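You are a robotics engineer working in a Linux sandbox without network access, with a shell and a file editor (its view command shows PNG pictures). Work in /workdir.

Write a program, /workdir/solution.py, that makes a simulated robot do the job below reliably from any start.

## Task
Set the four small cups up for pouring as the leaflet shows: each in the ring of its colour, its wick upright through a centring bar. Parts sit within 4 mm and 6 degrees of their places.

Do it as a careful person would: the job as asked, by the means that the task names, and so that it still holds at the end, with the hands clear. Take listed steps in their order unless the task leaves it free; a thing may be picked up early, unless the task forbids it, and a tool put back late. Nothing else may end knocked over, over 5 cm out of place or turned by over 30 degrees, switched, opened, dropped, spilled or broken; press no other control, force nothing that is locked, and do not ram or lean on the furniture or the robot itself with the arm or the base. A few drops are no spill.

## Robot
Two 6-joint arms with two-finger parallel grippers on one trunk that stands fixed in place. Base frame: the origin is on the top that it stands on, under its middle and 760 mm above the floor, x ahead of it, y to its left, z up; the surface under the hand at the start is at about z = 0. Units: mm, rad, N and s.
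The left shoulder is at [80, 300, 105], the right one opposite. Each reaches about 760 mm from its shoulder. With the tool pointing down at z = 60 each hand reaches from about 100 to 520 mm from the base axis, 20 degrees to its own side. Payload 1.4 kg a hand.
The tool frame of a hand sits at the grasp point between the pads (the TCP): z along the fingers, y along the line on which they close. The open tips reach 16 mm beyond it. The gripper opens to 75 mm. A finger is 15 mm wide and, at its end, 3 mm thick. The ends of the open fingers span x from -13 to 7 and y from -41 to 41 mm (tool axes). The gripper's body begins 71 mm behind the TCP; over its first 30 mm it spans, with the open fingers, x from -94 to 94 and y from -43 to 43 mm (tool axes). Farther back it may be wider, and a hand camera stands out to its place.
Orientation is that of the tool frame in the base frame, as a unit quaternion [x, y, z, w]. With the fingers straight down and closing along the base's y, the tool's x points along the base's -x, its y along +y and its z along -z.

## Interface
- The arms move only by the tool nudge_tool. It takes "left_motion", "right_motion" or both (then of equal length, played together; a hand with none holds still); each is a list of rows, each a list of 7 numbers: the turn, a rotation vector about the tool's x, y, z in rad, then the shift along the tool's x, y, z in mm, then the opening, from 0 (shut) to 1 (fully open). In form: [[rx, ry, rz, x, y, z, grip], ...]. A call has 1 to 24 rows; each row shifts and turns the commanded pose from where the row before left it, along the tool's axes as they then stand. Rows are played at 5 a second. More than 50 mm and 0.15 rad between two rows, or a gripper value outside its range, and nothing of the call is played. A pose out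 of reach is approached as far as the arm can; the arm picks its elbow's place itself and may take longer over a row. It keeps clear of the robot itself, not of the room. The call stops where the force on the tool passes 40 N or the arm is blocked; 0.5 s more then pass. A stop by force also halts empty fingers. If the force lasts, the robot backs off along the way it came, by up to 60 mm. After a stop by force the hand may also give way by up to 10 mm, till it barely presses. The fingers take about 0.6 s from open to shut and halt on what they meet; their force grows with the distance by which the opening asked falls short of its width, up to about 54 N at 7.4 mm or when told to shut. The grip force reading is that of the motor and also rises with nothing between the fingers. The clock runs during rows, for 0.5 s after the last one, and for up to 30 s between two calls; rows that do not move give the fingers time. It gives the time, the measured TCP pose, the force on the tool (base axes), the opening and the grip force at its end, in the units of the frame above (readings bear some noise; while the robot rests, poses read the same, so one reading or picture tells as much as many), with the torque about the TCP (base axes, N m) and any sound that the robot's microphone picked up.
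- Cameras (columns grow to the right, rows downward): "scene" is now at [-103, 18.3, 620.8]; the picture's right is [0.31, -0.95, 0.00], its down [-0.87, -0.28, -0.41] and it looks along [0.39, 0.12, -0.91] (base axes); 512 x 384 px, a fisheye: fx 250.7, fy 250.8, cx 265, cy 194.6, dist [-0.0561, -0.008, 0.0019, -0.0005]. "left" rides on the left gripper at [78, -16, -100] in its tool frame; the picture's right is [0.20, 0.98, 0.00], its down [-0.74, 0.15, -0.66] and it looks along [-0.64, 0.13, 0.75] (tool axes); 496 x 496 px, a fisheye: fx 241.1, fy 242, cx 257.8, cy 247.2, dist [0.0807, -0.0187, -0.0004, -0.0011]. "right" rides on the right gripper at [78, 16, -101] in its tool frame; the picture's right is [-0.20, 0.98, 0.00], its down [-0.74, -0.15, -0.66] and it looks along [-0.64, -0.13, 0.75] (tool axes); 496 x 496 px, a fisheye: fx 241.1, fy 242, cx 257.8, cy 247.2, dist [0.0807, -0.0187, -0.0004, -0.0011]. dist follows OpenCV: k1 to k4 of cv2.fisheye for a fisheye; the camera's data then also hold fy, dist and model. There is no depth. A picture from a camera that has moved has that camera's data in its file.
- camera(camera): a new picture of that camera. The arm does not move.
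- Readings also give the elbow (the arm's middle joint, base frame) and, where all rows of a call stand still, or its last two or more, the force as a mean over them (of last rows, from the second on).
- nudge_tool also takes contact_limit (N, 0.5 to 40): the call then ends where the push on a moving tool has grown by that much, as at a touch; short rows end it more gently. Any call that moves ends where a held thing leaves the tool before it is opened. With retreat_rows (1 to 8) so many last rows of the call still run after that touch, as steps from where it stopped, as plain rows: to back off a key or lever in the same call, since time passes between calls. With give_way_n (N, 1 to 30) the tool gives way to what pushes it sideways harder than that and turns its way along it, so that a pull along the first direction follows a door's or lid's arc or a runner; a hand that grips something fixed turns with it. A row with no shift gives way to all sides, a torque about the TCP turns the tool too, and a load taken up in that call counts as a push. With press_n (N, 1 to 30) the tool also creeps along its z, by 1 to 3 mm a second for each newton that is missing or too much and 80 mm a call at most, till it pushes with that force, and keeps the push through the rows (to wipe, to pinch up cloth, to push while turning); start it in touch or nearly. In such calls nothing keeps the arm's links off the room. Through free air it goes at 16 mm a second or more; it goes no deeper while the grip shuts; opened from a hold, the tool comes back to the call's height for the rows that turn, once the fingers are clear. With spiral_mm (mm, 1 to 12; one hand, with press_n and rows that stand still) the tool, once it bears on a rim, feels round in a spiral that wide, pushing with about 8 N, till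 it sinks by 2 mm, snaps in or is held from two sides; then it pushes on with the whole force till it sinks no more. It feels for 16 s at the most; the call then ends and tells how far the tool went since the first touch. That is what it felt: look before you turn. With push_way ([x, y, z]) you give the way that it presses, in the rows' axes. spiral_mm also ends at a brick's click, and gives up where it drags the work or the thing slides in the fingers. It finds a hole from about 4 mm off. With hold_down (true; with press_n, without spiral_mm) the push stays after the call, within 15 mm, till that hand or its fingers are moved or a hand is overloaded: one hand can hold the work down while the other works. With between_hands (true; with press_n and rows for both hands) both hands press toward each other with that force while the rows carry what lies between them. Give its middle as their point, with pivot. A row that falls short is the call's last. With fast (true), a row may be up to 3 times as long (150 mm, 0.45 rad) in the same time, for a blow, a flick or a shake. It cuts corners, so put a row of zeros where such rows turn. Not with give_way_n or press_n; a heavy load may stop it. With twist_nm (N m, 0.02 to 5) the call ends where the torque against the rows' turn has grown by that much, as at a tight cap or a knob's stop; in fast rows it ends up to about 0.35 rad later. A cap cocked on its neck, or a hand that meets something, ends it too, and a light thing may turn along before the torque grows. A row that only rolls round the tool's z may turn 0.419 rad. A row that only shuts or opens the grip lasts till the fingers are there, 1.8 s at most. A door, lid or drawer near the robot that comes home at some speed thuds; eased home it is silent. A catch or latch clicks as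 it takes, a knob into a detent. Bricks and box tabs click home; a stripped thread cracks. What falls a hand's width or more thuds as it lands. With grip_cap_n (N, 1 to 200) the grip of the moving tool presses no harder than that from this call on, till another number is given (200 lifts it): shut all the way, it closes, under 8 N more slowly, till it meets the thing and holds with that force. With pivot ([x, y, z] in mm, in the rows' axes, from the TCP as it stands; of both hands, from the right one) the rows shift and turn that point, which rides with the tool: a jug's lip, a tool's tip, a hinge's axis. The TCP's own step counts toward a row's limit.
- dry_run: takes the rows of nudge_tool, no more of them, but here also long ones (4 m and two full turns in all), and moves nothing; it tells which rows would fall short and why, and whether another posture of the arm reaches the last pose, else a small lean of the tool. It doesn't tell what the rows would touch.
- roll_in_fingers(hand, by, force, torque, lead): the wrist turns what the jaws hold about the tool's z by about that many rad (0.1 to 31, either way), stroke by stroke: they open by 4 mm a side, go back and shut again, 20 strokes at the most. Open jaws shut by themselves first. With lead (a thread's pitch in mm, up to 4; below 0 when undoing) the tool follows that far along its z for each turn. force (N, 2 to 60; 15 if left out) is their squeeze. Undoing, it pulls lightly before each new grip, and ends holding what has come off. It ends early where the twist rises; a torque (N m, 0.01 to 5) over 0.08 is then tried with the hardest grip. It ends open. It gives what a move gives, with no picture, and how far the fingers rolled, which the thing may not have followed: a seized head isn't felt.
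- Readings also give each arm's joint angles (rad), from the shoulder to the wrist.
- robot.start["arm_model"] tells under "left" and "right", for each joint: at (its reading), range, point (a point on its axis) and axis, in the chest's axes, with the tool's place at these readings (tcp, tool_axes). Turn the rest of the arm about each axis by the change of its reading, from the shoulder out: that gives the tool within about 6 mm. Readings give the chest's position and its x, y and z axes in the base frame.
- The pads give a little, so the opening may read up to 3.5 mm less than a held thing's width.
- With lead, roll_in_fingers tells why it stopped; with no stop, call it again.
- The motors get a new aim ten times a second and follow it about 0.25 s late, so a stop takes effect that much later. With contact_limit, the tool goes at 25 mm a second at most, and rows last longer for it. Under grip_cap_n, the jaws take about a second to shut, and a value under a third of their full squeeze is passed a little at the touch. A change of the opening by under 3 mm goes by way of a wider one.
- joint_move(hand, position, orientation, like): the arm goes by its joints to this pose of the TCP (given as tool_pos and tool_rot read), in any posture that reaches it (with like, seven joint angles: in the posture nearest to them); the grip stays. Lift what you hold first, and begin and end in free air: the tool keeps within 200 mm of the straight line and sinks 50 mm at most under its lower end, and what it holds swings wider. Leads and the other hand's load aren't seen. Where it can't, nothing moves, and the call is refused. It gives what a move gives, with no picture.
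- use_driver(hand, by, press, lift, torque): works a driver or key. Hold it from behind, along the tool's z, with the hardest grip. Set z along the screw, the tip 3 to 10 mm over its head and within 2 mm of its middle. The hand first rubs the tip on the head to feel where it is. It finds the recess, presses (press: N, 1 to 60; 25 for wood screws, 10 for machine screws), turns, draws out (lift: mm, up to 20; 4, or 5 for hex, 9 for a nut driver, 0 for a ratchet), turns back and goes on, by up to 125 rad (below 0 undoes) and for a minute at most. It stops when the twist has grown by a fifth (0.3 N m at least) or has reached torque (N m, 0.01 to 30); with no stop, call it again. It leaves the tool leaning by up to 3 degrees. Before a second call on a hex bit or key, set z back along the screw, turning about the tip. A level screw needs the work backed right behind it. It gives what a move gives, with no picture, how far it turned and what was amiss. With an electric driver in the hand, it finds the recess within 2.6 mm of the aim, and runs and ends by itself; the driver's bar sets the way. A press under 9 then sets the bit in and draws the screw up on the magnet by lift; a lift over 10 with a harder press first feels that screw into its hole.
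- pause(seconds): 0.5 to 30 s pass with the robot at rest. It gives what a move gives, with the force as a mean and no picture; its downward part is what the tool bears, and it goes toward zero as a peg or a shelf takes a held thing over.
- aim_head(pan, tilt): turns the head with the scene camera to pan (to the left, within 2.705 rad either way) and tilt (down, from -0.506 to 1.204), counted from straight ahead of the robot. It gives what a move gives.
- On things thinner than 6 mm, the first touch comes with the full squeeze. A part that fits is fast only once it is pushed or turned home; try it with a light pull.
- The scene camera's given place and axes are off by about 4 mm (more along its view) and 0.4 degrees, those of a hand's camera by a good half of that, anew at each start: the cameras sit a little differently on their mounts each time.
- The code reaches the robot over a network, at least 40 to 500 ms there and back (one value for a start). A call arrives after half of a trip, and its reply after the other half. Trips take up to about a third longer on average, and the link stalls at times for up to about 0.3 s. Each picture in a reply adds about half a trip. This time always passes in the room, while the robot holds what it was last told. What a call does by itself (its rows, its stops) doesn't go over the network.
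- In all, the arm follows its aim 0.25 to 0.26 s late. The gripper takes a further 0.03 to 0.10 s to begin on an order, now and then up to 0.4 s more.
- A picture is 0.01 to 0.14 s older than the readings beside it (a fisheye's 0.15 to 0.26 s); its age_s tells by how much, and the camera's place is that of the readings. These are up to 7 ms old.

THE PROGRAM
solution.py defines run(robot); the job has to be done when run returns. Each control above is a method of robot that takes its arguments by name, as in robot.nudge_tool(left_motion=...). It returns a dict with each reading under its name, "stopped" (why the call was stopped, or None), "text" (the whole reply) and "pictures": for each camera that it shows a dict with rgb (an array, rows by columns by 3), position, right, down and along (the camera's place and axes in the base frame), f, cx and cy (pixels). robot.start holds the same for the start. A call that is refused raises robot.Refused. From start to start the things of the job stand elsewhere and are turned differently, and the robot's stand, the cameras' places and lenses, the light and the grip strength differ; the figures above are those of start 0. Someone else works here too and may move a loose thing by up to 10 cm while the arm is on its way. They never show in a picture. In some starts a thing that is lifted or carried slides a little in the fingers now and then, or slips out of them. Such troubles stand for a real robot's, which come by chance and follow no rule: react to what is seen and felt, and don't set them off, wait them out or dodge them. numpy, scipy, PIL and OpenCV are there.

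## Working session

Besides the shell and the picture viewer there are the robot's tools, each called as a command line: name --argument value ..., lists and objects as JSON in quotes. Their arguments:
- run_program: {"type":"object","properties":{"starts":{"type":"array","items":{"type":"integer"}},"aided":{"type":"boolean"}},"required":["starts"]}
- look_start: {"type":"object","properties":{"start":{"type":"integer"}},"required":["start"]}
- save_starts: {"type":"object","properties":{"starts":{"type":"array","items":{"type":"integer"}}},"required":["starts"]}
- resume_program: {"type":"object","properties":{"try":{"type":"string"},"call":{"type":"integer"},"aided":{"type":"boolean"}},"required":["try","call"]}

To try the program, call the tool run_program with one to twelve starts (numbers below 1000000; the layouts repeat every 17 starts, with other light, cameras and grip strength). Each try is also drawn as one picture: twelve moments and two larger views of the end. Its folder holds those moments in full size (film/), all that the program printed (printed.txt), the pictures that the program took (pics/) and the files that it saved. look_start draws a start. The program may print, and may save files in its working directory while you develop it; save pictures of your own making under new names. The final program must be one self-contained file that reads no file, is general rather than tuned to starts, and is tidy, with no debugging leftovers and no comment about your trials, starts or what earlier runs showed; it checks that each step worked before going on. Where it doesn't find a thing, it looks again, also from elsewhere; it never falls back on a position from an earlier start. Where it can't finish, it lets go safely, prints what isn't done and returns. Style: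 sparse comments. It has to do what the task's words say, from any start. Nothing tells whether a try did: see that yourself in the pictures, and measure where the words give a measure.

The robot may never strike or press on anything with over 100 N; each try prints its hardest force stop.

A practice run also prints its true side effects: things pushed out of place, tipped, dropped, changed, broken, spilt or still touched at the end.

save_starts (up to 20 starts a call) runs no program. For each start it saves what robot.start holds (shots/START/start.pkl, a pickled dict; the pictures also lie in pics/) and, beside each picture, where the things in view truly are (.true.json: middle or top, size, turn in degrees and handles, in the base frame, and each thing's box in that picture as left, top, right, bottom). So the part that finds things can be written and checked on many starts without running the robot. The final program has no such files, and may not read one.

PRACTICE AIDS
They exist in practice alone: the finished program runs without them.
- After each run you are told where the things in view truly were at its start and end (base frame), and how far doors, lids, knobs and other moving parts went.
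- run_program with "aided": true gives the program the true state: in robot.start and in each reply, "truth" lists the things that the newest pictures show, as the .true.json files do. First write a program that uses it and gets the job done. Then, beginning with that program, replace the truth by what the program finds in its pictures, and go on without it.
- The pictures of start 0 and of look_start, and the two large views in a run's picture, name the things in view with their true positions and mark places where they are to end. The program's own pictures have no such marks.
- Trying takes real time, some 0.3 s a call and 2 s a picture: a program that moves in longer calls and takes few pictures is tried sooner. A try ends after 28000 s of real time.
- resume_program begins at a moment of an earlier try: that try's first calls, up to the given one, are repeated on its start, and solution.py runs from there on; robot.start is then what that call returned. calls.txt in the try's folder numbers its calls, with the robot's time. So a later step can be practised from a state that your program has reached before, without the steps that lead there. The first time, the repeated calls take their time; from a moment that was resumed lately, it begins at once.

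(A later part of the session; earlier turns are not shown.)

View /workdir/runs/002_start1/pics/000_scene.png

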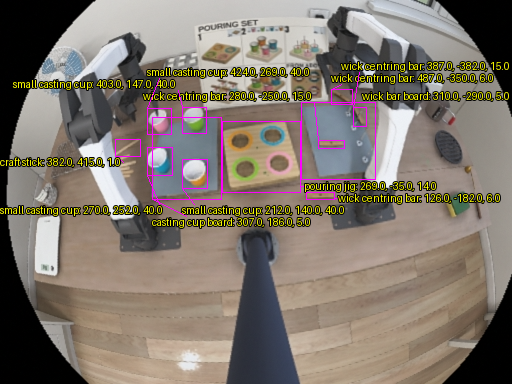

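```bash
cd /workdir; mkdir -p dev; cat > dev/lay.py <<'E'
import json,glob
for s in range(17):
    T={}
    for c in ['scene','left','right']:
        for t in json.load(open(f'shots/{s}/pics/000_{c}.true.json'))['things']:
            T[(t['name'],tuple(t['centre']))]=t
    print('== start',s)
    for k in sorted(T):
        t=T[k]; print('  ',t['name'],t['centre'],t.get('size'),t.get('yaw'),t.get('tilt'),t.get('foot_top_z'))
E
python dev/lay.py
python -c "
import pickle,cv2,numpy as np
for g in range(3):
    ims=[]
    for s in range(g*6,min(17,g*6+6)):
        d=pickle.load(open(f'shots/{s}/start.pkl','rb'))
        im=d['pictures']['scene']['rgb'][20:260,60:460,::-1]
        im=cv2.resize(im,None,fx=2,fy=2,interpolation=cv2.INTER_CUBIC); cv2.putText(im,str(s),(10,30),0,1,(0,0,255),2); ims.append(im)
    while len(ims)<6: ims.append(ims[0]*0)
    cv2.imwrite(f'dev/ov{g}.png',np.vstack([np.hstack(ims[i:i+2]) for i in (0,2,4)]))
"
```

```text
== start 0
   casting cup board [309.0, 345.0, 5.0] [200.0, 260.0, 9.0] -96.0 0 [0.0, 9.0]
   left hot plate heat dial [523.0, -395.0, 43.0] None None None None
   pouring jig [256.0, 93.0, 14.0] [190.0, 190.0, 28.0] -91.0 0 [0.0, 28.0]
   short waxed wick [220.0, -198.0, 52.0] [20.0, 20.0, 86.0] -90.0 0 [9.0, 95.0]
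   short waxed wick [280.0, -198.0, 52.0] [20.0, 20.0, 86.0] -90.0 0 [9.0, 95.0]
   short waxed wick [340.0, -198.0, 52.0] [20.0, 20.0, 86.0] -90.0 0 [9.0, 95.0]
   short waxed wick [400.0, -198.0, 52.0] [20.0, 20.0, 86.0] -90.0 0 [9.0, 95.0]
   small casting cup [201.0, 283.0, 40.0] [59.0, 59.0, 62.0] 160.0 0 [9.0, 71.0]
   small casting cup [207.0, 380.0, 40.0] [59.0, 59.0, 62.0] 94.0 0 [9.0, 71.0]
   small casting cup [322.0, 265.0, 40.0] [59.0, 59.0, 62.0] -161.0 0 [9.0, 71.0]
   small casting cup [477.0, 359.0, 35.0] [59.0, 59.0, 62.0] -140.0 57 [-17.0, 86.0]
   steel wax pitcher [413.0, -426.0, 48.0] [134.0, 86.0, 95.0] 60.0 0 [0.0, 95.0]
   wick centring bar [197.0, -121.0, 15.0] [76.0, 16.0, 11.0] -139.0 0 [9.0, 20.0]
   wick centring bar [340.0, -70.0, 15.0] [76.0, 16.0, 11.0] -179.0 0 [9.0, 20.0]
   wick centring bar [420.0, -135.0, 15.0] [76.0, 16.0, 11.0] 58.0 0 [9.0, 20.0]
   wick centring bar [421.0, 75.0, 6.0] [76.0, 16.0, 11.0] 63.0 0 [0.0, 11.0]
== start 1
   casting cup board [307.0, 186.0, 5.0] [200.0, 260.0, 9.0] -91.0 0 [0.0, 9.0]
   craft stick [382.0, 415.0, 1.0] [113.0, 10.0, 2.0] -66.0 0 [0.0, 2.0]
   pouring jig [269.0, -35.0, 14.0] [190.0, 190.0, 28.0] -86.0 0 [0.0, 28.0]
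   short waxed wick [220.0, -348.0, 52.0] [20.0, 20.0, 86.0] -90.0 0 [9.0, 95.0]
   short waxed wick [280.0, -348.0, 52.0] [20.0, 20.0, 86.0] -90.0 0 [9.0, 95.0]
   short waxed wick [340.0, -348.0, 52.0] [20.0, 20.0, 86.0] -90.0 0 [9.0, 95.0]
   short waxed wick [400.0, -348.0, 52.0] [20.0, 20.0, 86.0] -90.0 0 [9.0, 95.0]
   small casting cup [212.0, 140.0, 40.0] [59.0, 59.0, 62.0] -133.0 0 [9.0, 71.0]
   small casting cup [270.0, 252.0, 40.0] [59.0, 59.0, 62.0] -50.0 0 [9.0, 71.0]
   small casting cup [403.0, 147.0, 40.0] [59.0, 59.0, 62.0] 24.0 0 [9.0, 71.0]
   small casting cup [424.0, 269.0, 40.0] [59.0, 59.0, 62.0] 34.0 0 [9.0, 71.0]
   wick bar board [310.0, -290.0, 5.0] [200.0, 260.0, 9.0] -90.0 0 [0.0, 9.0]
   wick centring bar [126.0, -182.0, 6.0] [76.0, 16.0, 11.0] 84.0 0 [0.0, 11.0]
   wick centring bar [280.0, -250.0, 15.0] [76.0, 16.0, 11.0] -95.0 0 [9.0, 20.0]
   wick centring bar [387.0, -382.0, 15.0] [76.0, 16.0, 11.0] 4.0 0 [9.0, 20.0]
   wick centring bar [487.0, -350.0, 6.0] [76.0, 16.0, 11.0] 40.0 0 [0.0, 11.0]
== start 2
   casting cup board [296.0, 377.0, 5.0] [200.0, 260.0, 9.0] -87.0 0 [0.0, 9.0]
   left hot plate heat dial [523.0, -395.0, 43.0] None None None None
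   pouring jig [237.0, 119.0, 14.0] [190.0, 190.0, 28.0] -96.0 0 [0.0, 28.0]
   short waxed wick [220.0, -198.0, 52.0] [20.0, 20.0, 86.0] -90.0 0 [9.0, 95.0]
   short waxed wick [280.0, -198.0, 52.0] [20.0, 20.0, 86.0] -90.0 0 [9.0, 95.0]
   short waxed wick [340.0, -198.0, 52.0] [20.0, 20.0, 86.0] -90.0 0 [9.0, 95.0]
   short waxed wick [400.0, -198.0, 52.0] [20.0, 20.0, 86.0] -90.0 0 [9.0, 95.0]
   small casting cup [173.0, 321.0, 40.0] [59.0, 59.0, 62.0] -33.0 0 [9.0, 71.0]
   small casting cup [193.0, 444.0, 40.0] [59.0, 59.0, 62.0] 110.0 0 [9.0, 71.0]
   small casting cup [329.0, 369.0, 40.0] [59.0, 59.0, 62.0] -50.0 0 [9.0, 71.0]
   small casting cup [474.0, 455.0, 25.0] [59.0, 59.0, 62.0] -85.0 83 [-20.0, 71.0]
   steel wax pitcher [413.0, -426.0, 48.0] [134.0, 86.0, 95.0] 60.0 0 [0.0, 95.0]
   wick centring bar [65.0, -103.0, 6.0] [76.0, 16.0, 11.0] 67.0 0 [0.0, 11.0]
   wick centring bar [202.0, -79.0, 15.0] [76.0, 16.0, 11.0] 18.0 0 [9.0, 20.0]
   wick centring bar [430.0, -141.0, 15.0] [76.0, 16.0, 11.0] -21.0 0 [9.0, 20.0]
   wick centring bar [506.0, -221.0, 6.0] [76.0, 16.0, 11.0] -24.0 0 [0.0, 11.0]
== start 3
   casting cup board [305.0, 378.0, 5.0] [200.0, 260.0, 9.0] -92.0 0 [0.0, 9.0]
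   left hot plate heat dial [523.0, -395.0, 43.0] None None None None
   pouring jig [274.0, 117.0, 14.0] [190.0, 190.0, 28.0] -92.0 0 [0.0, 28.0]
   short waxed wick [232.0, -180.0, 52.0] [20.0, 20.0, 86.0] -88.0 0 [9.0, 95.0]
   short waxed wick [292.0, -178.0, 52.0] [20.0, 20.0, 86.0] -88.0 0 [9.0, 95.0]
   short waxed wick [352.0, -176.0, 52.0] [20.0, 20.0, 86.0] -88.0 0 [9.0, 95.0]
   short waxed wick [412.0, -175.0, 52.0] [20.0, 20.0, 86.0] -88.0 0 [9.0, 95.0]
   small casting cup [183.0, 464.0, 40.0] [59.0, 59.0, 62.0] -157.0 0 [9.0, 71.0]
   small casting cup [334.0, 411.0, 40.0] [59.0, 59.0, 62.0] -110.0 0 [9.0, 71.0]
   small casting cup [382.0, 301.0, 40.0] [59.0, 59.0, 62.0] 169.0 0 [9.0, 71.0]
   small casting cup [491.0, 379.0, 25.0] [59.0, 59.0, 62.0] -26.0 83 [-10.0, 60.0]
   steel wax pitcher [413.0, -426.0, 48.0] [134.0, 86.0, 95.0] 60.0 0 [0.0, 95.0]
   wick centring bar [182.0, -124.0, 12.0] [76.0, 16.0, 11.0] -23.0 15 [-3.0, 28.0]
   wick centring bar [373.0, -265.0, 6.0] [76.0, 16.0, 11.0] 45.0 0 [0.0, 11.0]
   wick centring bar [428.0, -108.0, 15.0] [76.0, 16.0, 11.0] 67.0 0 [9.0, 20.0]
   wick centring bar [450.0, -229.0, 11.0] [76.0, 16.0, 11.0] 61.0 15 [-3.0, 26.0]
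== start 4
   craft stick [297.0, 291.0, 1.0] [113.0, 10.0, 2.0] -90.0 0 [0.0, 2.0]
   craft stick [312.0, 269.0, 1.0] [113.0, 10.0, 2.0] -88.0 0 [0.0, 2.0]
   craft stick [337.0, 297.0, 1.0] [113.0, 10.0, 2.0] -81.0 0 [0.0, 2.0]
   craft stick [382.0, 265.0, 1.0] [113.0, 10.0, 2.0] -66.0 0 [0.0, 2.0]
   pouring jig [241.0, -212.0, 14.0] [190.0, 190.0, 28.0] -87.0 0 [0.0, 28.0]
   short waxed wick [220.0, -498.0, 52.0] [20.0, 20.0, 86.0] -90.0 0 [9.0, 95.0]
   short waxed wick [280.0, -498.0, 52.0] [20.0, 20.0, 86.0] -90.0 0 [9.0, 95.0]
   short waxed wick [340.0, -498.0, 52.0] [20.0, 20.0, 86.0] -90.0 0 [9.0, 95.0]
   small casting cup [212.0, 12.0, 40.0] [59.0, 59.0, 62.0] 38.0 0 [9.0, 71.0]
   small casting cup [244.0, 146.0, 40.0] [59.0, 59.0, 62.0] 76.0 0 [9.0, 71.0]
   small casting cup [407.0, 234.0, 26.0] [59.0, 59.0, 62.0] -4.0 85 [-18.0, 70.0]
   small casting cup [459.0, 78.0, 36.0] [59.0, 59.0, 62.0] 29.0 17 [-5.0, 77.0]
   wick centring bar [68.0, -514.0, 6.0] [76.0, 16.0, 11.0] -56.0 0 [0.0, 11.0]
   wick centring bar [174.0, -461.0, 13.0] [76.0, 16.0, 11.0] 4.0 16 [-3.0, 29.0]
   wick centring bar [323.0, -554.0, 8.0] [76.0, 16.0, 11.0] -7.0 90 [0.0, 16.0]
   wick centring bar [494.0, -504.0, 6.0] [76.0, 16.0, 11.0] -55.0 0 [0.0, 11.0]
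== start 5
   casting cup board [320.0, 347.0, 5.0] [200.0, 260.0, 9.0] -90.0 0 [0.0, 9.0]
   left hot plate heat dial [523.0, -395.0, 43.0] None None None None
   pouring jig [228.0, 105.0, 14.0] [190.0, 190.0, 28.0] -88.0 0 [0.0, 28.0]
   short waxed wick [226.0, -218.0, 52.0] [20.0, 20.0, 86.0] -87.0 0 [9.0, 95.0]
   short waxed wick [286.0, -215.0, 52.0] [20.0, 20.0, 86.0] -87.0 0 [9.0, 95.0]
   short waxed wick [345.0, -211.0, 52.0] [20.0, 20.0, 86.0] -87.0 0 [9.0, 95.0]
   short waxed wick [405.0, -208.0, 52.0] [20.0, 20.0, 86.0] -87.0 0 [9.0, 95.0]
   small casting cup [274.0, 270.0, 40.0] [59.0, 59.0, 62.0] -120.0 0 [9.0, 71.0]
   small casting cup [356.0, 357.0, 40.0] [59.0, 59.0, 62.0] -93.0 0 [9.0, 71.0]
   small casting cup [382.0, 434.0, 40.0] [59.0, 59.0, 62.0] 7.0 0 [9.0, 71.0]
   steel wax pitcher [413.0, -426.0, 48.0] [134.0, 86.0, 95.0] 60.0 0 [0.0, 95.0]
   wick bar board [312.0, -155.0, 5.0] [200.0, 260.0, 9.0] -87.0 0 [0.0, 9.0]
   wick centring bar [181.0, -112.0, 15.0] [76.0, 16.0, 11.0] 67.0 0 [9.0, 20.0]
   wick centring bar [294.0, -170.0, 15.0] [76.0, 16.0, 11.0] 11.0 0 [9.0, 20.0]
   wick centring bar [433.0, -75.0, 15.0] [76.0, 16.0, 11.0] -161.0 0 [9.0, 20.0]
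   wick centring bar [477.0, -238.0, 6.0] [76.0, 16.0, 11.0] -93.0 0 [0.0, 11.0]
== start 6
   craft stick [297.0, 291.0, 1.0] [113.0, 10.0, 2.0] -90.0 0 [0.0, 2.0]
   craft stick [312.0, 269.0, 1.0] [113.0, 10.0, 2.0] -88.0 0 [0.0, 2.0]
   craft stick [337.0, 297.0, 1.0] [113.0, 10.0, 2.0] -81.0 0 [0.0, 2.0]
   craft stick [382.0, 265.0, 1.0] [113.0, 10.0, 2.0] -66.0 0 [0.0, 2.0]
   pouring jig [216.0, -165.0, 14.0] [190.0, 190.0, 28.0] -84.0 0 [0.0, 28.0]
   short waxed wick [216.0, -490.0, 52.0] [20.0, 20.0, 86.0] -91.0 0 [9.0, 95.0]
   short waxed wick [276.0, -492.0, 52.0] [20.0, 20.0, 86.0] -91.0 0 [9.0, 95.0]
   short waxed wick [336.0, -493.0, 52.0] [20.0, 20.0, 86.0] -91.0 0 [9.0, 95.0]
   small casting cup [146.0, -7.0, 25.0] [59.0, 59.0, 62.0] -82.0 83 [-9.0, 60.0]
   small casting cup [264.0, 135.0, 40.0] [59.0, 59.0, 62.0] 144.0 0 [9.0, 71.0]
   small casting cup [415.0, 147.0, 40.0] [59.0, 59.0, 62.0] -77.0 0 [9.0, 71.0]
   small casting cup [427.0, 56.0, 40.0] [59.0, 59.0, 62.0] 173.0 0 [9.0, 71.0]
   wick centring bar [27.0, -463.0, 6.0] [76.0, 16.0, 11.0] 101.0 0 [0.0, 11.0]
   wick centring bar [328.0, -412.0, 15.0] [76.0, 16.0, 11.0] -13.0 0 [9.0, 20.0]
   wick centring bar [405.0, -415.0, 15.0] [76.0, 16.0, 11.0] -82.0 0 [9.0, 20.0]
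   wick centring bar [510.0, -418.0, 6.0] [76.0, 16.0, 11.0] 153.0 0 [0.0, 11.0]
== start 7
   craft stick [297.0, 291.0, 1.0] [113.0, 10.0, 2.0] -90.0 0 [0.0, 2.0]
   craft stick [312.0, 269.0, 1.0] [113.0, 10.0, 2.0] -88.0 0 [0.0, 2.0]
   craft stick [337.0, 297.0, 1.0] [113.0, 10.0, 2.0] -81.0 0 [0.0, 2.0]
   craft stick [382.0, 265.0, 1.0] [113.0, 10.0, 2.0] -66.0 0 [0.0, 2.0]
   pouring jig [268.0, -169.0, 14.0] [190.0, 190.0, 28.0] -87.0 0 [0.0, 28.0]
   short waxed wick [220.0, -498.0, 52.0] [20.0, 20.0, 86.0] -90.0 0 [9.0, 95.0]
   short waxed wick [280.0, -498.0, 52.0] [20.0, 20.0, 86.0] -90.0 0 [9.0, 95.0]
   small casting cup [187.0, 207.0, 25.0] [59.0, 59.0, 62.0] 174.0 83 [-8.0, 59.0]
   small casting cup [273.0, 65.0, 40.0] [59.0, 59.0, 62.0] -82.0 0 [9.0, 71.0]
   small casting cup [366.0, 131.0, 40.0] [59.0, 59.0, 62.0] 171.0 0 [9.0, 71.0]
   small casting cup [389.0, -10.0, 40.0] [59.0, 59.0, 62.0] 65.0 0 [9.0, 71.0]
   steel wax pitcher [527.0, 306.0, 48.0] [134.0, 86.0, 95.0] 10.0 0 [0.0, 95.0]
   wick centring bar [39.0, -496.0, 6.0] [76.0, 16.0, 11.0] -46.0 0 [0.0, 11.0]
   wick centring bar [177.0, -420.0, 14.0] [76.0, 16.0, 11.0] -148.0 18 [-3.0, 31.0]
   wick centring bar [395.0, -415.0, 15.0] [76.0, 16.0, 11.0] 143.0 0 [9.0, 20.0]
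   wick centring bar [489.0, -443.0, 6.0] [76.0, 16.0, 11.0] 136.0 0 [0.0, 11.0]
== start 8
   casting cup board [292.0, 382.0, 5.0] [200.0, 260.0, 9.0] -91.0 0 [0.0, 9.0]
   pouring jig [249.0, 105.0, 14.0] [190.0, 190.0, 28.0] -75.0 0 [0.0, 28.0]
   short waxed wick [223.0, -241.0, 52.0] [20.0, 20.0, 86.0] -85.0 0 [9.0, 95.0]
   short waxed wick [282.0, -235.0, 52.0] [20.0, 20.0, 86.0] -85.0 0 [9.0, 95.0]
   short waxed wick [342.0, -230.0, 52.0] [20.0, 20.0, 86.0] -85.0 0 [9.0, 95.0]
   short waxed wick [402.0, -224.0, 52.0] [20.0, 20.0, 86.0] -85.0 0 [9.0, 95.0]
   small casting cup [174.0, 447.0, 40.0] [59.0, 59.0, 62.0] 11.0 0 [9.0, 71.0]
   small casting cup [301.0, 317.0, 40.0] [59.0, 59.0, 62.0] 163.0 0 [9.0, 71.0]
   small casting cup [403.0, 349.0, 40.0] [59.0, 59.0, 62.0] -13.0 0 [9.0, 71.0]
   small casting cup [408.0, 443.0, 40.0] [59.0, 59.0, 62.0] -150.0 0 [9.0, 71.0]
   steel wax pitcher [413.0, -426.0, 48.0] [134.0, 86.0, 95.0] 60.0 0 [0.0, 95.0]
   wick bar board [307.0, -175.0, 5.0] [200.0, 260.0, 9.0] -85.0 0 [0.0, 9.0]
   wick centring bar [187.0, -174.0, 15.0] [76.0, 16.0, 11.0] 82.0 0 [9.0, 20.0]
   wick centring bar [308.0, -92.0, 15.0] [76.0, 16.0, 11.0] -22.0 0 [9.0, 20.0]
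   wick centring bar [347.0, -153.0, 15.0] [76.0, 16.0, 11.0] -158.0 0 [9.0, 20.0]
   wick centring bar [468.0, -269.0, 6.0] [76.0, 16.0, 11.0] 46.0 0 [0.0, 11.0]
== start 9
   craft stick [297.0, 291.0, 1.0] [113.0, 10.0, 2.0] -90.0 0 [0.0, 2.0]
   craft stick [312.0, 269.0, 1.0] [113.0, 10.0, 2.0] -88.0 0 [0.0, 2.0]
   craft stick [337.0, 297.0, 1.0] [113.0, 10.0, 2.0] -81.0 0 [0.0, 2.0]
   craft stick [382.0, 265.0, 1.0] [113.0, 10.0, 2.0] -66.0 0 [0.0, 2.0]
   pouring jig [260.0, -174.0, 14.0] [190.0, 190.0, 28.0] -96.0 0 [0.0, 28.0]
   short waxed wick [220.0, -498.0, 52.0] [20.0, 20.0, 86.0] -90.0 0 [9.0, 95.0]
   short waxed wick [280.0, -498.0, 52.0] [20.0, 20.0, 86.0] -90.0 0 [9.0, 95.0]
   small casting cup [172.0, -9.0, 40.0] [59.0, 59.0, 62.0] -85.0 0 [9.0, 71.0]
   small casting cup [222.0, 118.0, 40.0] [59.0, 59.0, 62.0] -95.0 0 [9.0, 71.0]
   small casting cup [329.0, 215.0, 25.0] [59.0, 59.0, 62.0] -156.0 83 [-15.0, 64.0]
   small casting cup [380.0, 42.0, 40.0] [59.0, 59.0, 62.0] -32.0 0 [9.0, 71.0]
   steel wax pitcher [527.0, 306.0, 48.0] [134.0, 86.0, 95.0] 10.0 0 [0.0, 95.0]
   wick centring bar [81.0, -547.0, 6.0] [76.0, 16.0, 11.0] 76.0 0 [0.0, 11.0]
   wick centring bar [387.0, -461.0, 15.0] [76.0, 16.0, 11.0] -179.0 0 [9.0, 20.0]
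   wick centring bar [438.0, -365.0, 15.0] [76.0, 16.0, 11.0] 83.0 0 [9.0, 20.0]
   wick centring bar [490.0, -552.0, 6.0] [76.0, 16.0, 11.0] 4.0 0 [0.0, 11.0]
== start 10
   casting cup board [309.0, 366.0, 5.0] [200.0, 260.0, 9.0] -90.0 0 [0.0, 9.0]
   left hot plate heat dial [523.0, -395.0, 43.0] None None None None
   pouring jig [219.0, 129.0, 14.0] [190.0, 190.0, 28.0] -105.0 0 [0.0, 28.0]
   short waxed wick [220.0, -198.0, 52.0] [20.0, 20.0, 86.0] -90.0 0 [9.0, 95.0]
   short waxed wick [280.0, -198.0, 52.0] [20.0, 20.0, 86.0] -90.0 0 [9.0, 95.0]
   short waxed wick [340.0, -198.0, 52.0] [20.0, 20.0, 86.0] -90.0 0 [9.0, 95.0]
   short waxed wick [400.0, -198.0, 52.0] [20.0, 20.0, 86.0] -90.0 0 [9.0, 95.0]
   small casting cup [241.0, 461.0, 40.0] [59.0, 59.0, 62.0] 21.0 0 [9.0, 71.0]
   small casting cup [252.0, 347.0, 40.0] [59.0, 59.0, 62.0] 101.0 0 [9.0, 71.0]
   small casting cup [393.0, 298.0, 40.0] [59.0, 59.0, 62.0] 2.0 0 [9.0, 71.0]
   small casting cup [426.0, 456.0, 40.0] [59.0, 59.0, 62.0] 15.0 0 [9.0, 71.0]
   steel wax pitcher [413.0, -426.0, 48.0] [134.0, 86.0, 95.0] 60.0 0 [0.0, 95.0]
   wick centring bar [189.0, -130.0, 15.0] [76.0, 16.0, 11.0] 175.0 0 [9.0, 20.0]
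   wick centring bar [306.0, -127.0, 15.0] [76.0, 16.0, 11.0] -95.0 0 [9.0, 20.0]
   wick centring bar [385.0, -257.0, 8.0] [76.0, 16.0, 11.0] 162.0 6 [-2.0, 18.0]
   wick centring bar [457.0, -53.0, 8.0] [76.0, 16.0, 11.0] -86.0 90 [0.0, 16.0]
== start 11
   casting cup board [310.0, 370.0, 5.0] [200.0, 260.0, 9.0] -90.0 0 [0.0, 9.0]
   left hot plate heat dial [523.0, -395.0, 43.0] None None None None
   pouring jig [247.0, 119.0, 14.0] [190.0, 190.0, 28.0] -80.0 0 [0.0, 28.0]
   short waxed wick [219.0, -196.0, 52.0] [20.0, 20.0, 86.0] -87.0 0 [9.0, 95.0]
   short waxed wick [278.0, -193.0, 52.0] [20.0, 20.0, 86.0] -87.0 0 [9.0, 95.0]
   short waxed wick [338.0, -189.0, 52.0] [20.0, 20.0, 86.0] -87.0 0 [9.0, 95.0]
   short waxed wick [398.0, -186.0, 52.0] [20.0, 20.0, 86.0] -87.0 0 [9.0, 95.0]
   small casting cup [193.0, 421.0, 40.0] [59.0, 59.0, 62.0] 127.0 0 [9.0, 71.0]
   small casting cup [267.0, 293.0, 40.0] [59.0, 59.0, 62.0] -85.0 0 [9.0, 71.0]
   small casting cup [367.0, 526.0, 25.0] [59.0, 59.0, 62.0] 13.0 84 [-20.0, 70.0]
   small casting cup [489.0, 363.0, 25.0] [59.0, 59.0, 62.0] -91.0 83 [-20.0, 71.0]
   steel wax pitcher [413.0, -426.0, 48.0] [134.0, 86.0, 95.0] 60.0 0 [0.0, 95.0]
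   wick centring bar [74.0, -117.0, 6.0] [76.0, 16.0, 11.0] -88.0 0 [0.0, 11.0]
   wick centring bar [273.0, -95.0, 15.0] [76.0, 16.0, 11.0] -92.0 0 [9.0, 20.0]
   wick centring bar [333.0, -91.0, 15.0] [76.0, 16.0, 11.0] -85.0 0 [9.0, 20.0]
   wick centring bar [414.0, -106.0, 15.0] [76.0, 16.0, 11.0] 6.0 0 [9.0, 20.0]
== start 12
   casting cup board [311.0, 344.0, 5.0] [200.0, 260.0, 9.0] -90.0 0 [0.0, 9.0]
   left hot plate heat dial [523.0, -395.0, 43.0] None None None None
   pouring jig [238.0, 94.0, 14.0] [190.0, 190.0, 28.0] -77.0 0 [0.0, 28.0]
   short waxed wick [220.0, -198.0, 52.0] [20.0, 20.0, 86.0] -90.0 0 [9.0, 95.0]
   short waxed wick [280.0, -198.0, 52.0] [20.0, 20.0, 86.0] -90.0 0 [9.0, 95.0]
   short waxed wick [340.0, -198.0, 52.0] [20.0, 20.0, 86.0] -90.0 0 [9.0, 95.0]
   short waxed wick [400.0, -198.0, 52.0] [20.0, 20.0, 86.0] -90.0 0 [9.0, 95.0]
   small casting cup [211.0, 462.0, 36.0] [59.0, 59.0, 62.0] -65.0 17 [-5.0, 77.0]
   small casting cup [235.0, 299.0, 40.0] [59.0, 59.0, 62.0] -63.0 0 [9.0, 71.0]
   small casting cup [384.0, 388.0, 40.0] [59.0, 59.0, 62.0] 28.0 0 [9.0, 71.0]
   small casting cup [403.0, 279.0, 40.0] [59.0, 59.0, 62.0] 174.0 0 [9.0, 71.0]
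   steel wax pitcher [413.0, -426.0, 48.0] [134.0, 86.0, 95.0] 60.0 0 [0.0, 95.0]
   wick centring bar [190.0, -135.0, 15.0] [76.0, 16.0, 11.0] 64.0 0 [9.0, 20.0]
   wick centring bar [421.0, -68.0, 15.0] [76.0, 16.0, 11.0] -66.0 0 [9.0, 20.0]
   wick centring bar [482.0, -240.0, 6.0] [76.0, 16.0, 11.0] -58.0 0 [0.0, 11.0]
   wick centring bar [505.0, -139.0, 6.0] [76.0, 16.0, 11.0] -168.0 0 [0.0, 11.0]
== start 13
   casting cup board [310.0, 370.0, 5.0] [200.0, 260.0, 9.0] -90.0 0 [0.0, 9.0]
   pouring jig [223.0, 109.0, 14.0] [190.0, 190.0, 28.0] -116.0 0 [0.0, 28.0]
   short waxed wick [220.0, -198.0, 52.0] [20.0, 20.0, 86.0] -90.0 0 [9.0, 95.0]
   short waxed wick [280.0, -198.0, 52.0] [20.0, 20.0, 86.0] -90.0 0 [9.0, 95.0]
   short waxed wick [340.0, -198.0, 52.0] [20.0, 20.0, 86.0] -90.0 0 [9.0, 95.0]
   short waxed wick [400.0, -198.0, 52.0] [20.0, 20.0, 86.0] -90.0 0 [9.0, 95.0]
   small casting cup [161.0, 291.0, 36.0] [59.0, 59.0, 62.0] 162.0 17 [-4.0, 76.0]
   small casting cup [185.0, 447.0, 40.0] [59.0, 59.0, 62.0] 28.0 0 [9.0, 71.0]
   small casting cup [301.0, 330.0, 40.0] [59.0, 59.0, 62.0] 167.0 0 [9.0, 71.0]
   small casting cup [492.0, 439.0, 25.0] [59.0, 59.0, 62.0] 100.0 83 [-20.0, 71.0]
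   steel wax pitcher [413.0, -426.0, 48.0] [134.0, 86.0, 95.0] 60.0 0 [0.0, 95.0]
   wick bar board [310.0, -140.0, 5.0] [200.0, 260.0, 9.0] -90.0 0 [0.0, 9.0]
   wick centring bar [44.0, -153.0, 6.0] [76.0, 16.0, 11.0] 1.0 0 [0.0, 11.0]
   wick centring bar [344.0, -238.0, 15.0] [76.0, 16.0, 11.0] 174.0 0 [9.0, 20.0]
   wick centring bar [437.0, -85.0, 15.0] [76.0, 16.0, 11.0] -82.0 0 [9.0, 20.0]
   wick centring bar [500.0, -153.0, 6.0] [76.0, 16.0, 11.0] -121.0 0 [0.0, 11.0]
== start 14
   casting cup board [307.0, 364.0, 5.0] [200.0, 260.0, 9.0] -89.0 0 [0.0, 9.0]
   left hot plate heat dial [523.0, -395.0, 43.0] None None None None
   pouring jig [230.0, 107.0, 14.0] [190.0, 190.0, 28.0] -106.0 0 [0.0, 28.0]
   short waxed wick [221.0, -187.0, 52.0] [20.0, 20.0, 86.0] -94.0 0 [9.0, 95.0]
   short waxed wick [281.0, -191.0, 52.0] [20.0, 20.0, 86.0] -94.0 0 [9.0, 95.0]
   short waxed wick [341.0, -195.0, 52.0] [20.0, 20.0, 86.0] -94.0 0 [9.0, 95.0]
   short waxed wick [401.0, -198.0, 52.0] [20.0, 20.0, 86.0] -94.0 0 [9.0, 95.0]
   small casting cup [230.0, 429.0, 40.0] [59.0, 59.0, 62.0] 78.0 0 [9.0, 71.0]
   small casting cup [237.0, 299.0, 40.0] [59.0, 59.0, 62.0] 35.0 0 [9.0, 71.0]
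   small casting cup [328.0, 519.0, 25.0] [59.0, 59.0, 62.0] -6.0 83 [-9.0, 60.0]
   small casting cup [493.0, 431.0, 25.0] [59.0, 59.0, 62.0] -87.0 83 [-13.0, 64.0]
   steel wax pitcher [413.0, -426.0, 48.0] [134.0, 86.0, 95.0] 60.0 0 [0.0, 95.0]
   wick centring bar [43.0, -122.0, 6.0] [76.0, 16.0, 11.0] 82.0 0 [0.0, 11.0]
   wick centring bar [263.0, -83.0, 15.0] [76.0, 16.0, 11.0] 142.0 0 [9.0, 20.0]
   wick centring bar [437.0, -97.0, 15.0] [76.0, 16.0, 11.0] 148.0 0 [9.0, 20.0]
   wick centring bar [490.0, -224.0, 6.0] [76.0, 16.0, 11.0] -4.0 0 [0.0, 11.0]
== start 15
   craft stick [312.0, 269.0, 1.0] [113.0, 10.0, 2.0] -88.0 0 [0.0, 2.0]
   craft stick [337.0, 297.0, 1.0] [113.0, 10.0, 2.0] -81.0 0 [0.0, 2.0]
   craft stick [382.0, 265.0, 1.0] [113.0, 10.0, 2.0] -66.0 0 [0.0, 2.0]
   pouring jig [251.0, -151.0, 14.0] [190.0, 190.0, 28.0] -89.0 0 [0.0, 28.0]
   short waxed wick [218.0, -507.0, 52.0] [20.0, 20.0, 86.0] -89.0 0 [9.0, 95.0]
   short waxed wick [278.0, -505.0, 52.0] [20.0, 20.0, 86.0] -89.0 0 [9.0, 95.0]
   short waxed wick [338.0, -504.0, 52.0] [20.0, 20.0, 86.0] -89.0 0 [9.0, 95.0]
   short waxed wick [398.0, -503.0, 52.0] [20.0, 20.0, 86.0] -89.0 0 [9.0, 95.0]
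   small casting cup [143.0, 1.0, 25.0] [59.0, 59.0, 62.0] 85.0 83 [-10.0, 61.0]
   small casting cup [143.0, 96.0, 25.0] [59.0, 59.0, 62.0] -82.0 83 [-20.0, 71.0]
   small casting cup [406.0, 18.0, 40.0] [59.0, 59.0, 62.0] -57.0 0 [9.0, 71.0]
   small casting cup [414.0, 147.0, 40.0] [59.0, 59.0, 62.0] 174.0 0 [9.0, 71.0]
   wick centring bar [96.0, -463.0, 6.0] [76.0, 16.0, 11.0] -167.0 0 [0.0, 11.0]
   wick centring bar [356.0, -393.0, 15.0] [76.0, 16.0, 11.0] 48.0 0 [9.0, 20.0]
   wick centring bar [391.0, -258.0, 6.0] [76.0, 16.0, 11.0] -86.0 0 [0.0, 11.0]
   wick centring bar [439.0, -450.0, 14.0] [76.0, 16.0, 11.0] 0.0 18 [-3.0, 31.0]
== start 16
   casting cup board [323.0, 213.0, 5.0] [200.0, 260.0, 9.0] -91.0 0 [0.0, 9.0]
   craft stick [382.0, 415.0, 1.0] [113.0, 10.0, 2.0] -66.0 0 [0.0, 2.0]
   pouring jig [226.0, -18.0, 14.0] [190.0, 190.0, 28.0] -79.0 0 [0.0, 28.0]
   short waxed wick [220.0, -348.0, 52.0] [20.0, 20.0, 86.0] -90.0 0 [9.0, 95.0]
   short waxed wick [280.0, -348.0, 52.0] [20.0, 20.0, 86.0] -90.0 0 [9.0, 95.0]
   short waxed wick [340.0, -348.0, 52.0] [20.0, 20.0, 86.0] -90.0 0 [9.0, 95.0]
   short waxed wick [400.0, -348.0, 52.0] [20.0, 20.0, 86.0] -90.0 0 [9.0, 95.0]
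   small casting cup [139.0, 296.0, 25.0] [59.0, 59.0, 62.0] -94.0 83 [-20.0, 70.0]
   small casting cup [140.0, 161.0, 25.0] [59.0, 59.0, 62.0] -93.0 83 [-20.0, 71.0]
   small casting cup [333.0, 294.0, 40.0] [59.0, 59.0, 62.0] -24.0 0 [9.0, 71.0]
   small casting cup [436.0, 177.0, 40.0] [59.0, 59.0, 62.0] -95.0 0 [9.0, 71.0]
   wick bar board [310.0, -290.0, 5.0] [200.0, 260.0, 9.0] -90.0 0 [0.0, 9.0]
   wick centring bar [170.0, -249.0, 11.0] [76.0, 16.0, 11.0] -114.0 20 [-2.0, 25.0]
   wick centring bar [399.0, -243.0, 15.0] [76.0, 16.0, 11.0] 52.0 0 [9.0, 20.0]
   wick centring bar [408.0, -399.0, 11.0] [76.0, 16.0, 11.0] -166.0 25 [-2.0, 24.0]
   wick centring bar [460.0, -230.0, 6.0] [76.0, 16.0, 11.0] -92.0 0 [0.0, 11.0]
```

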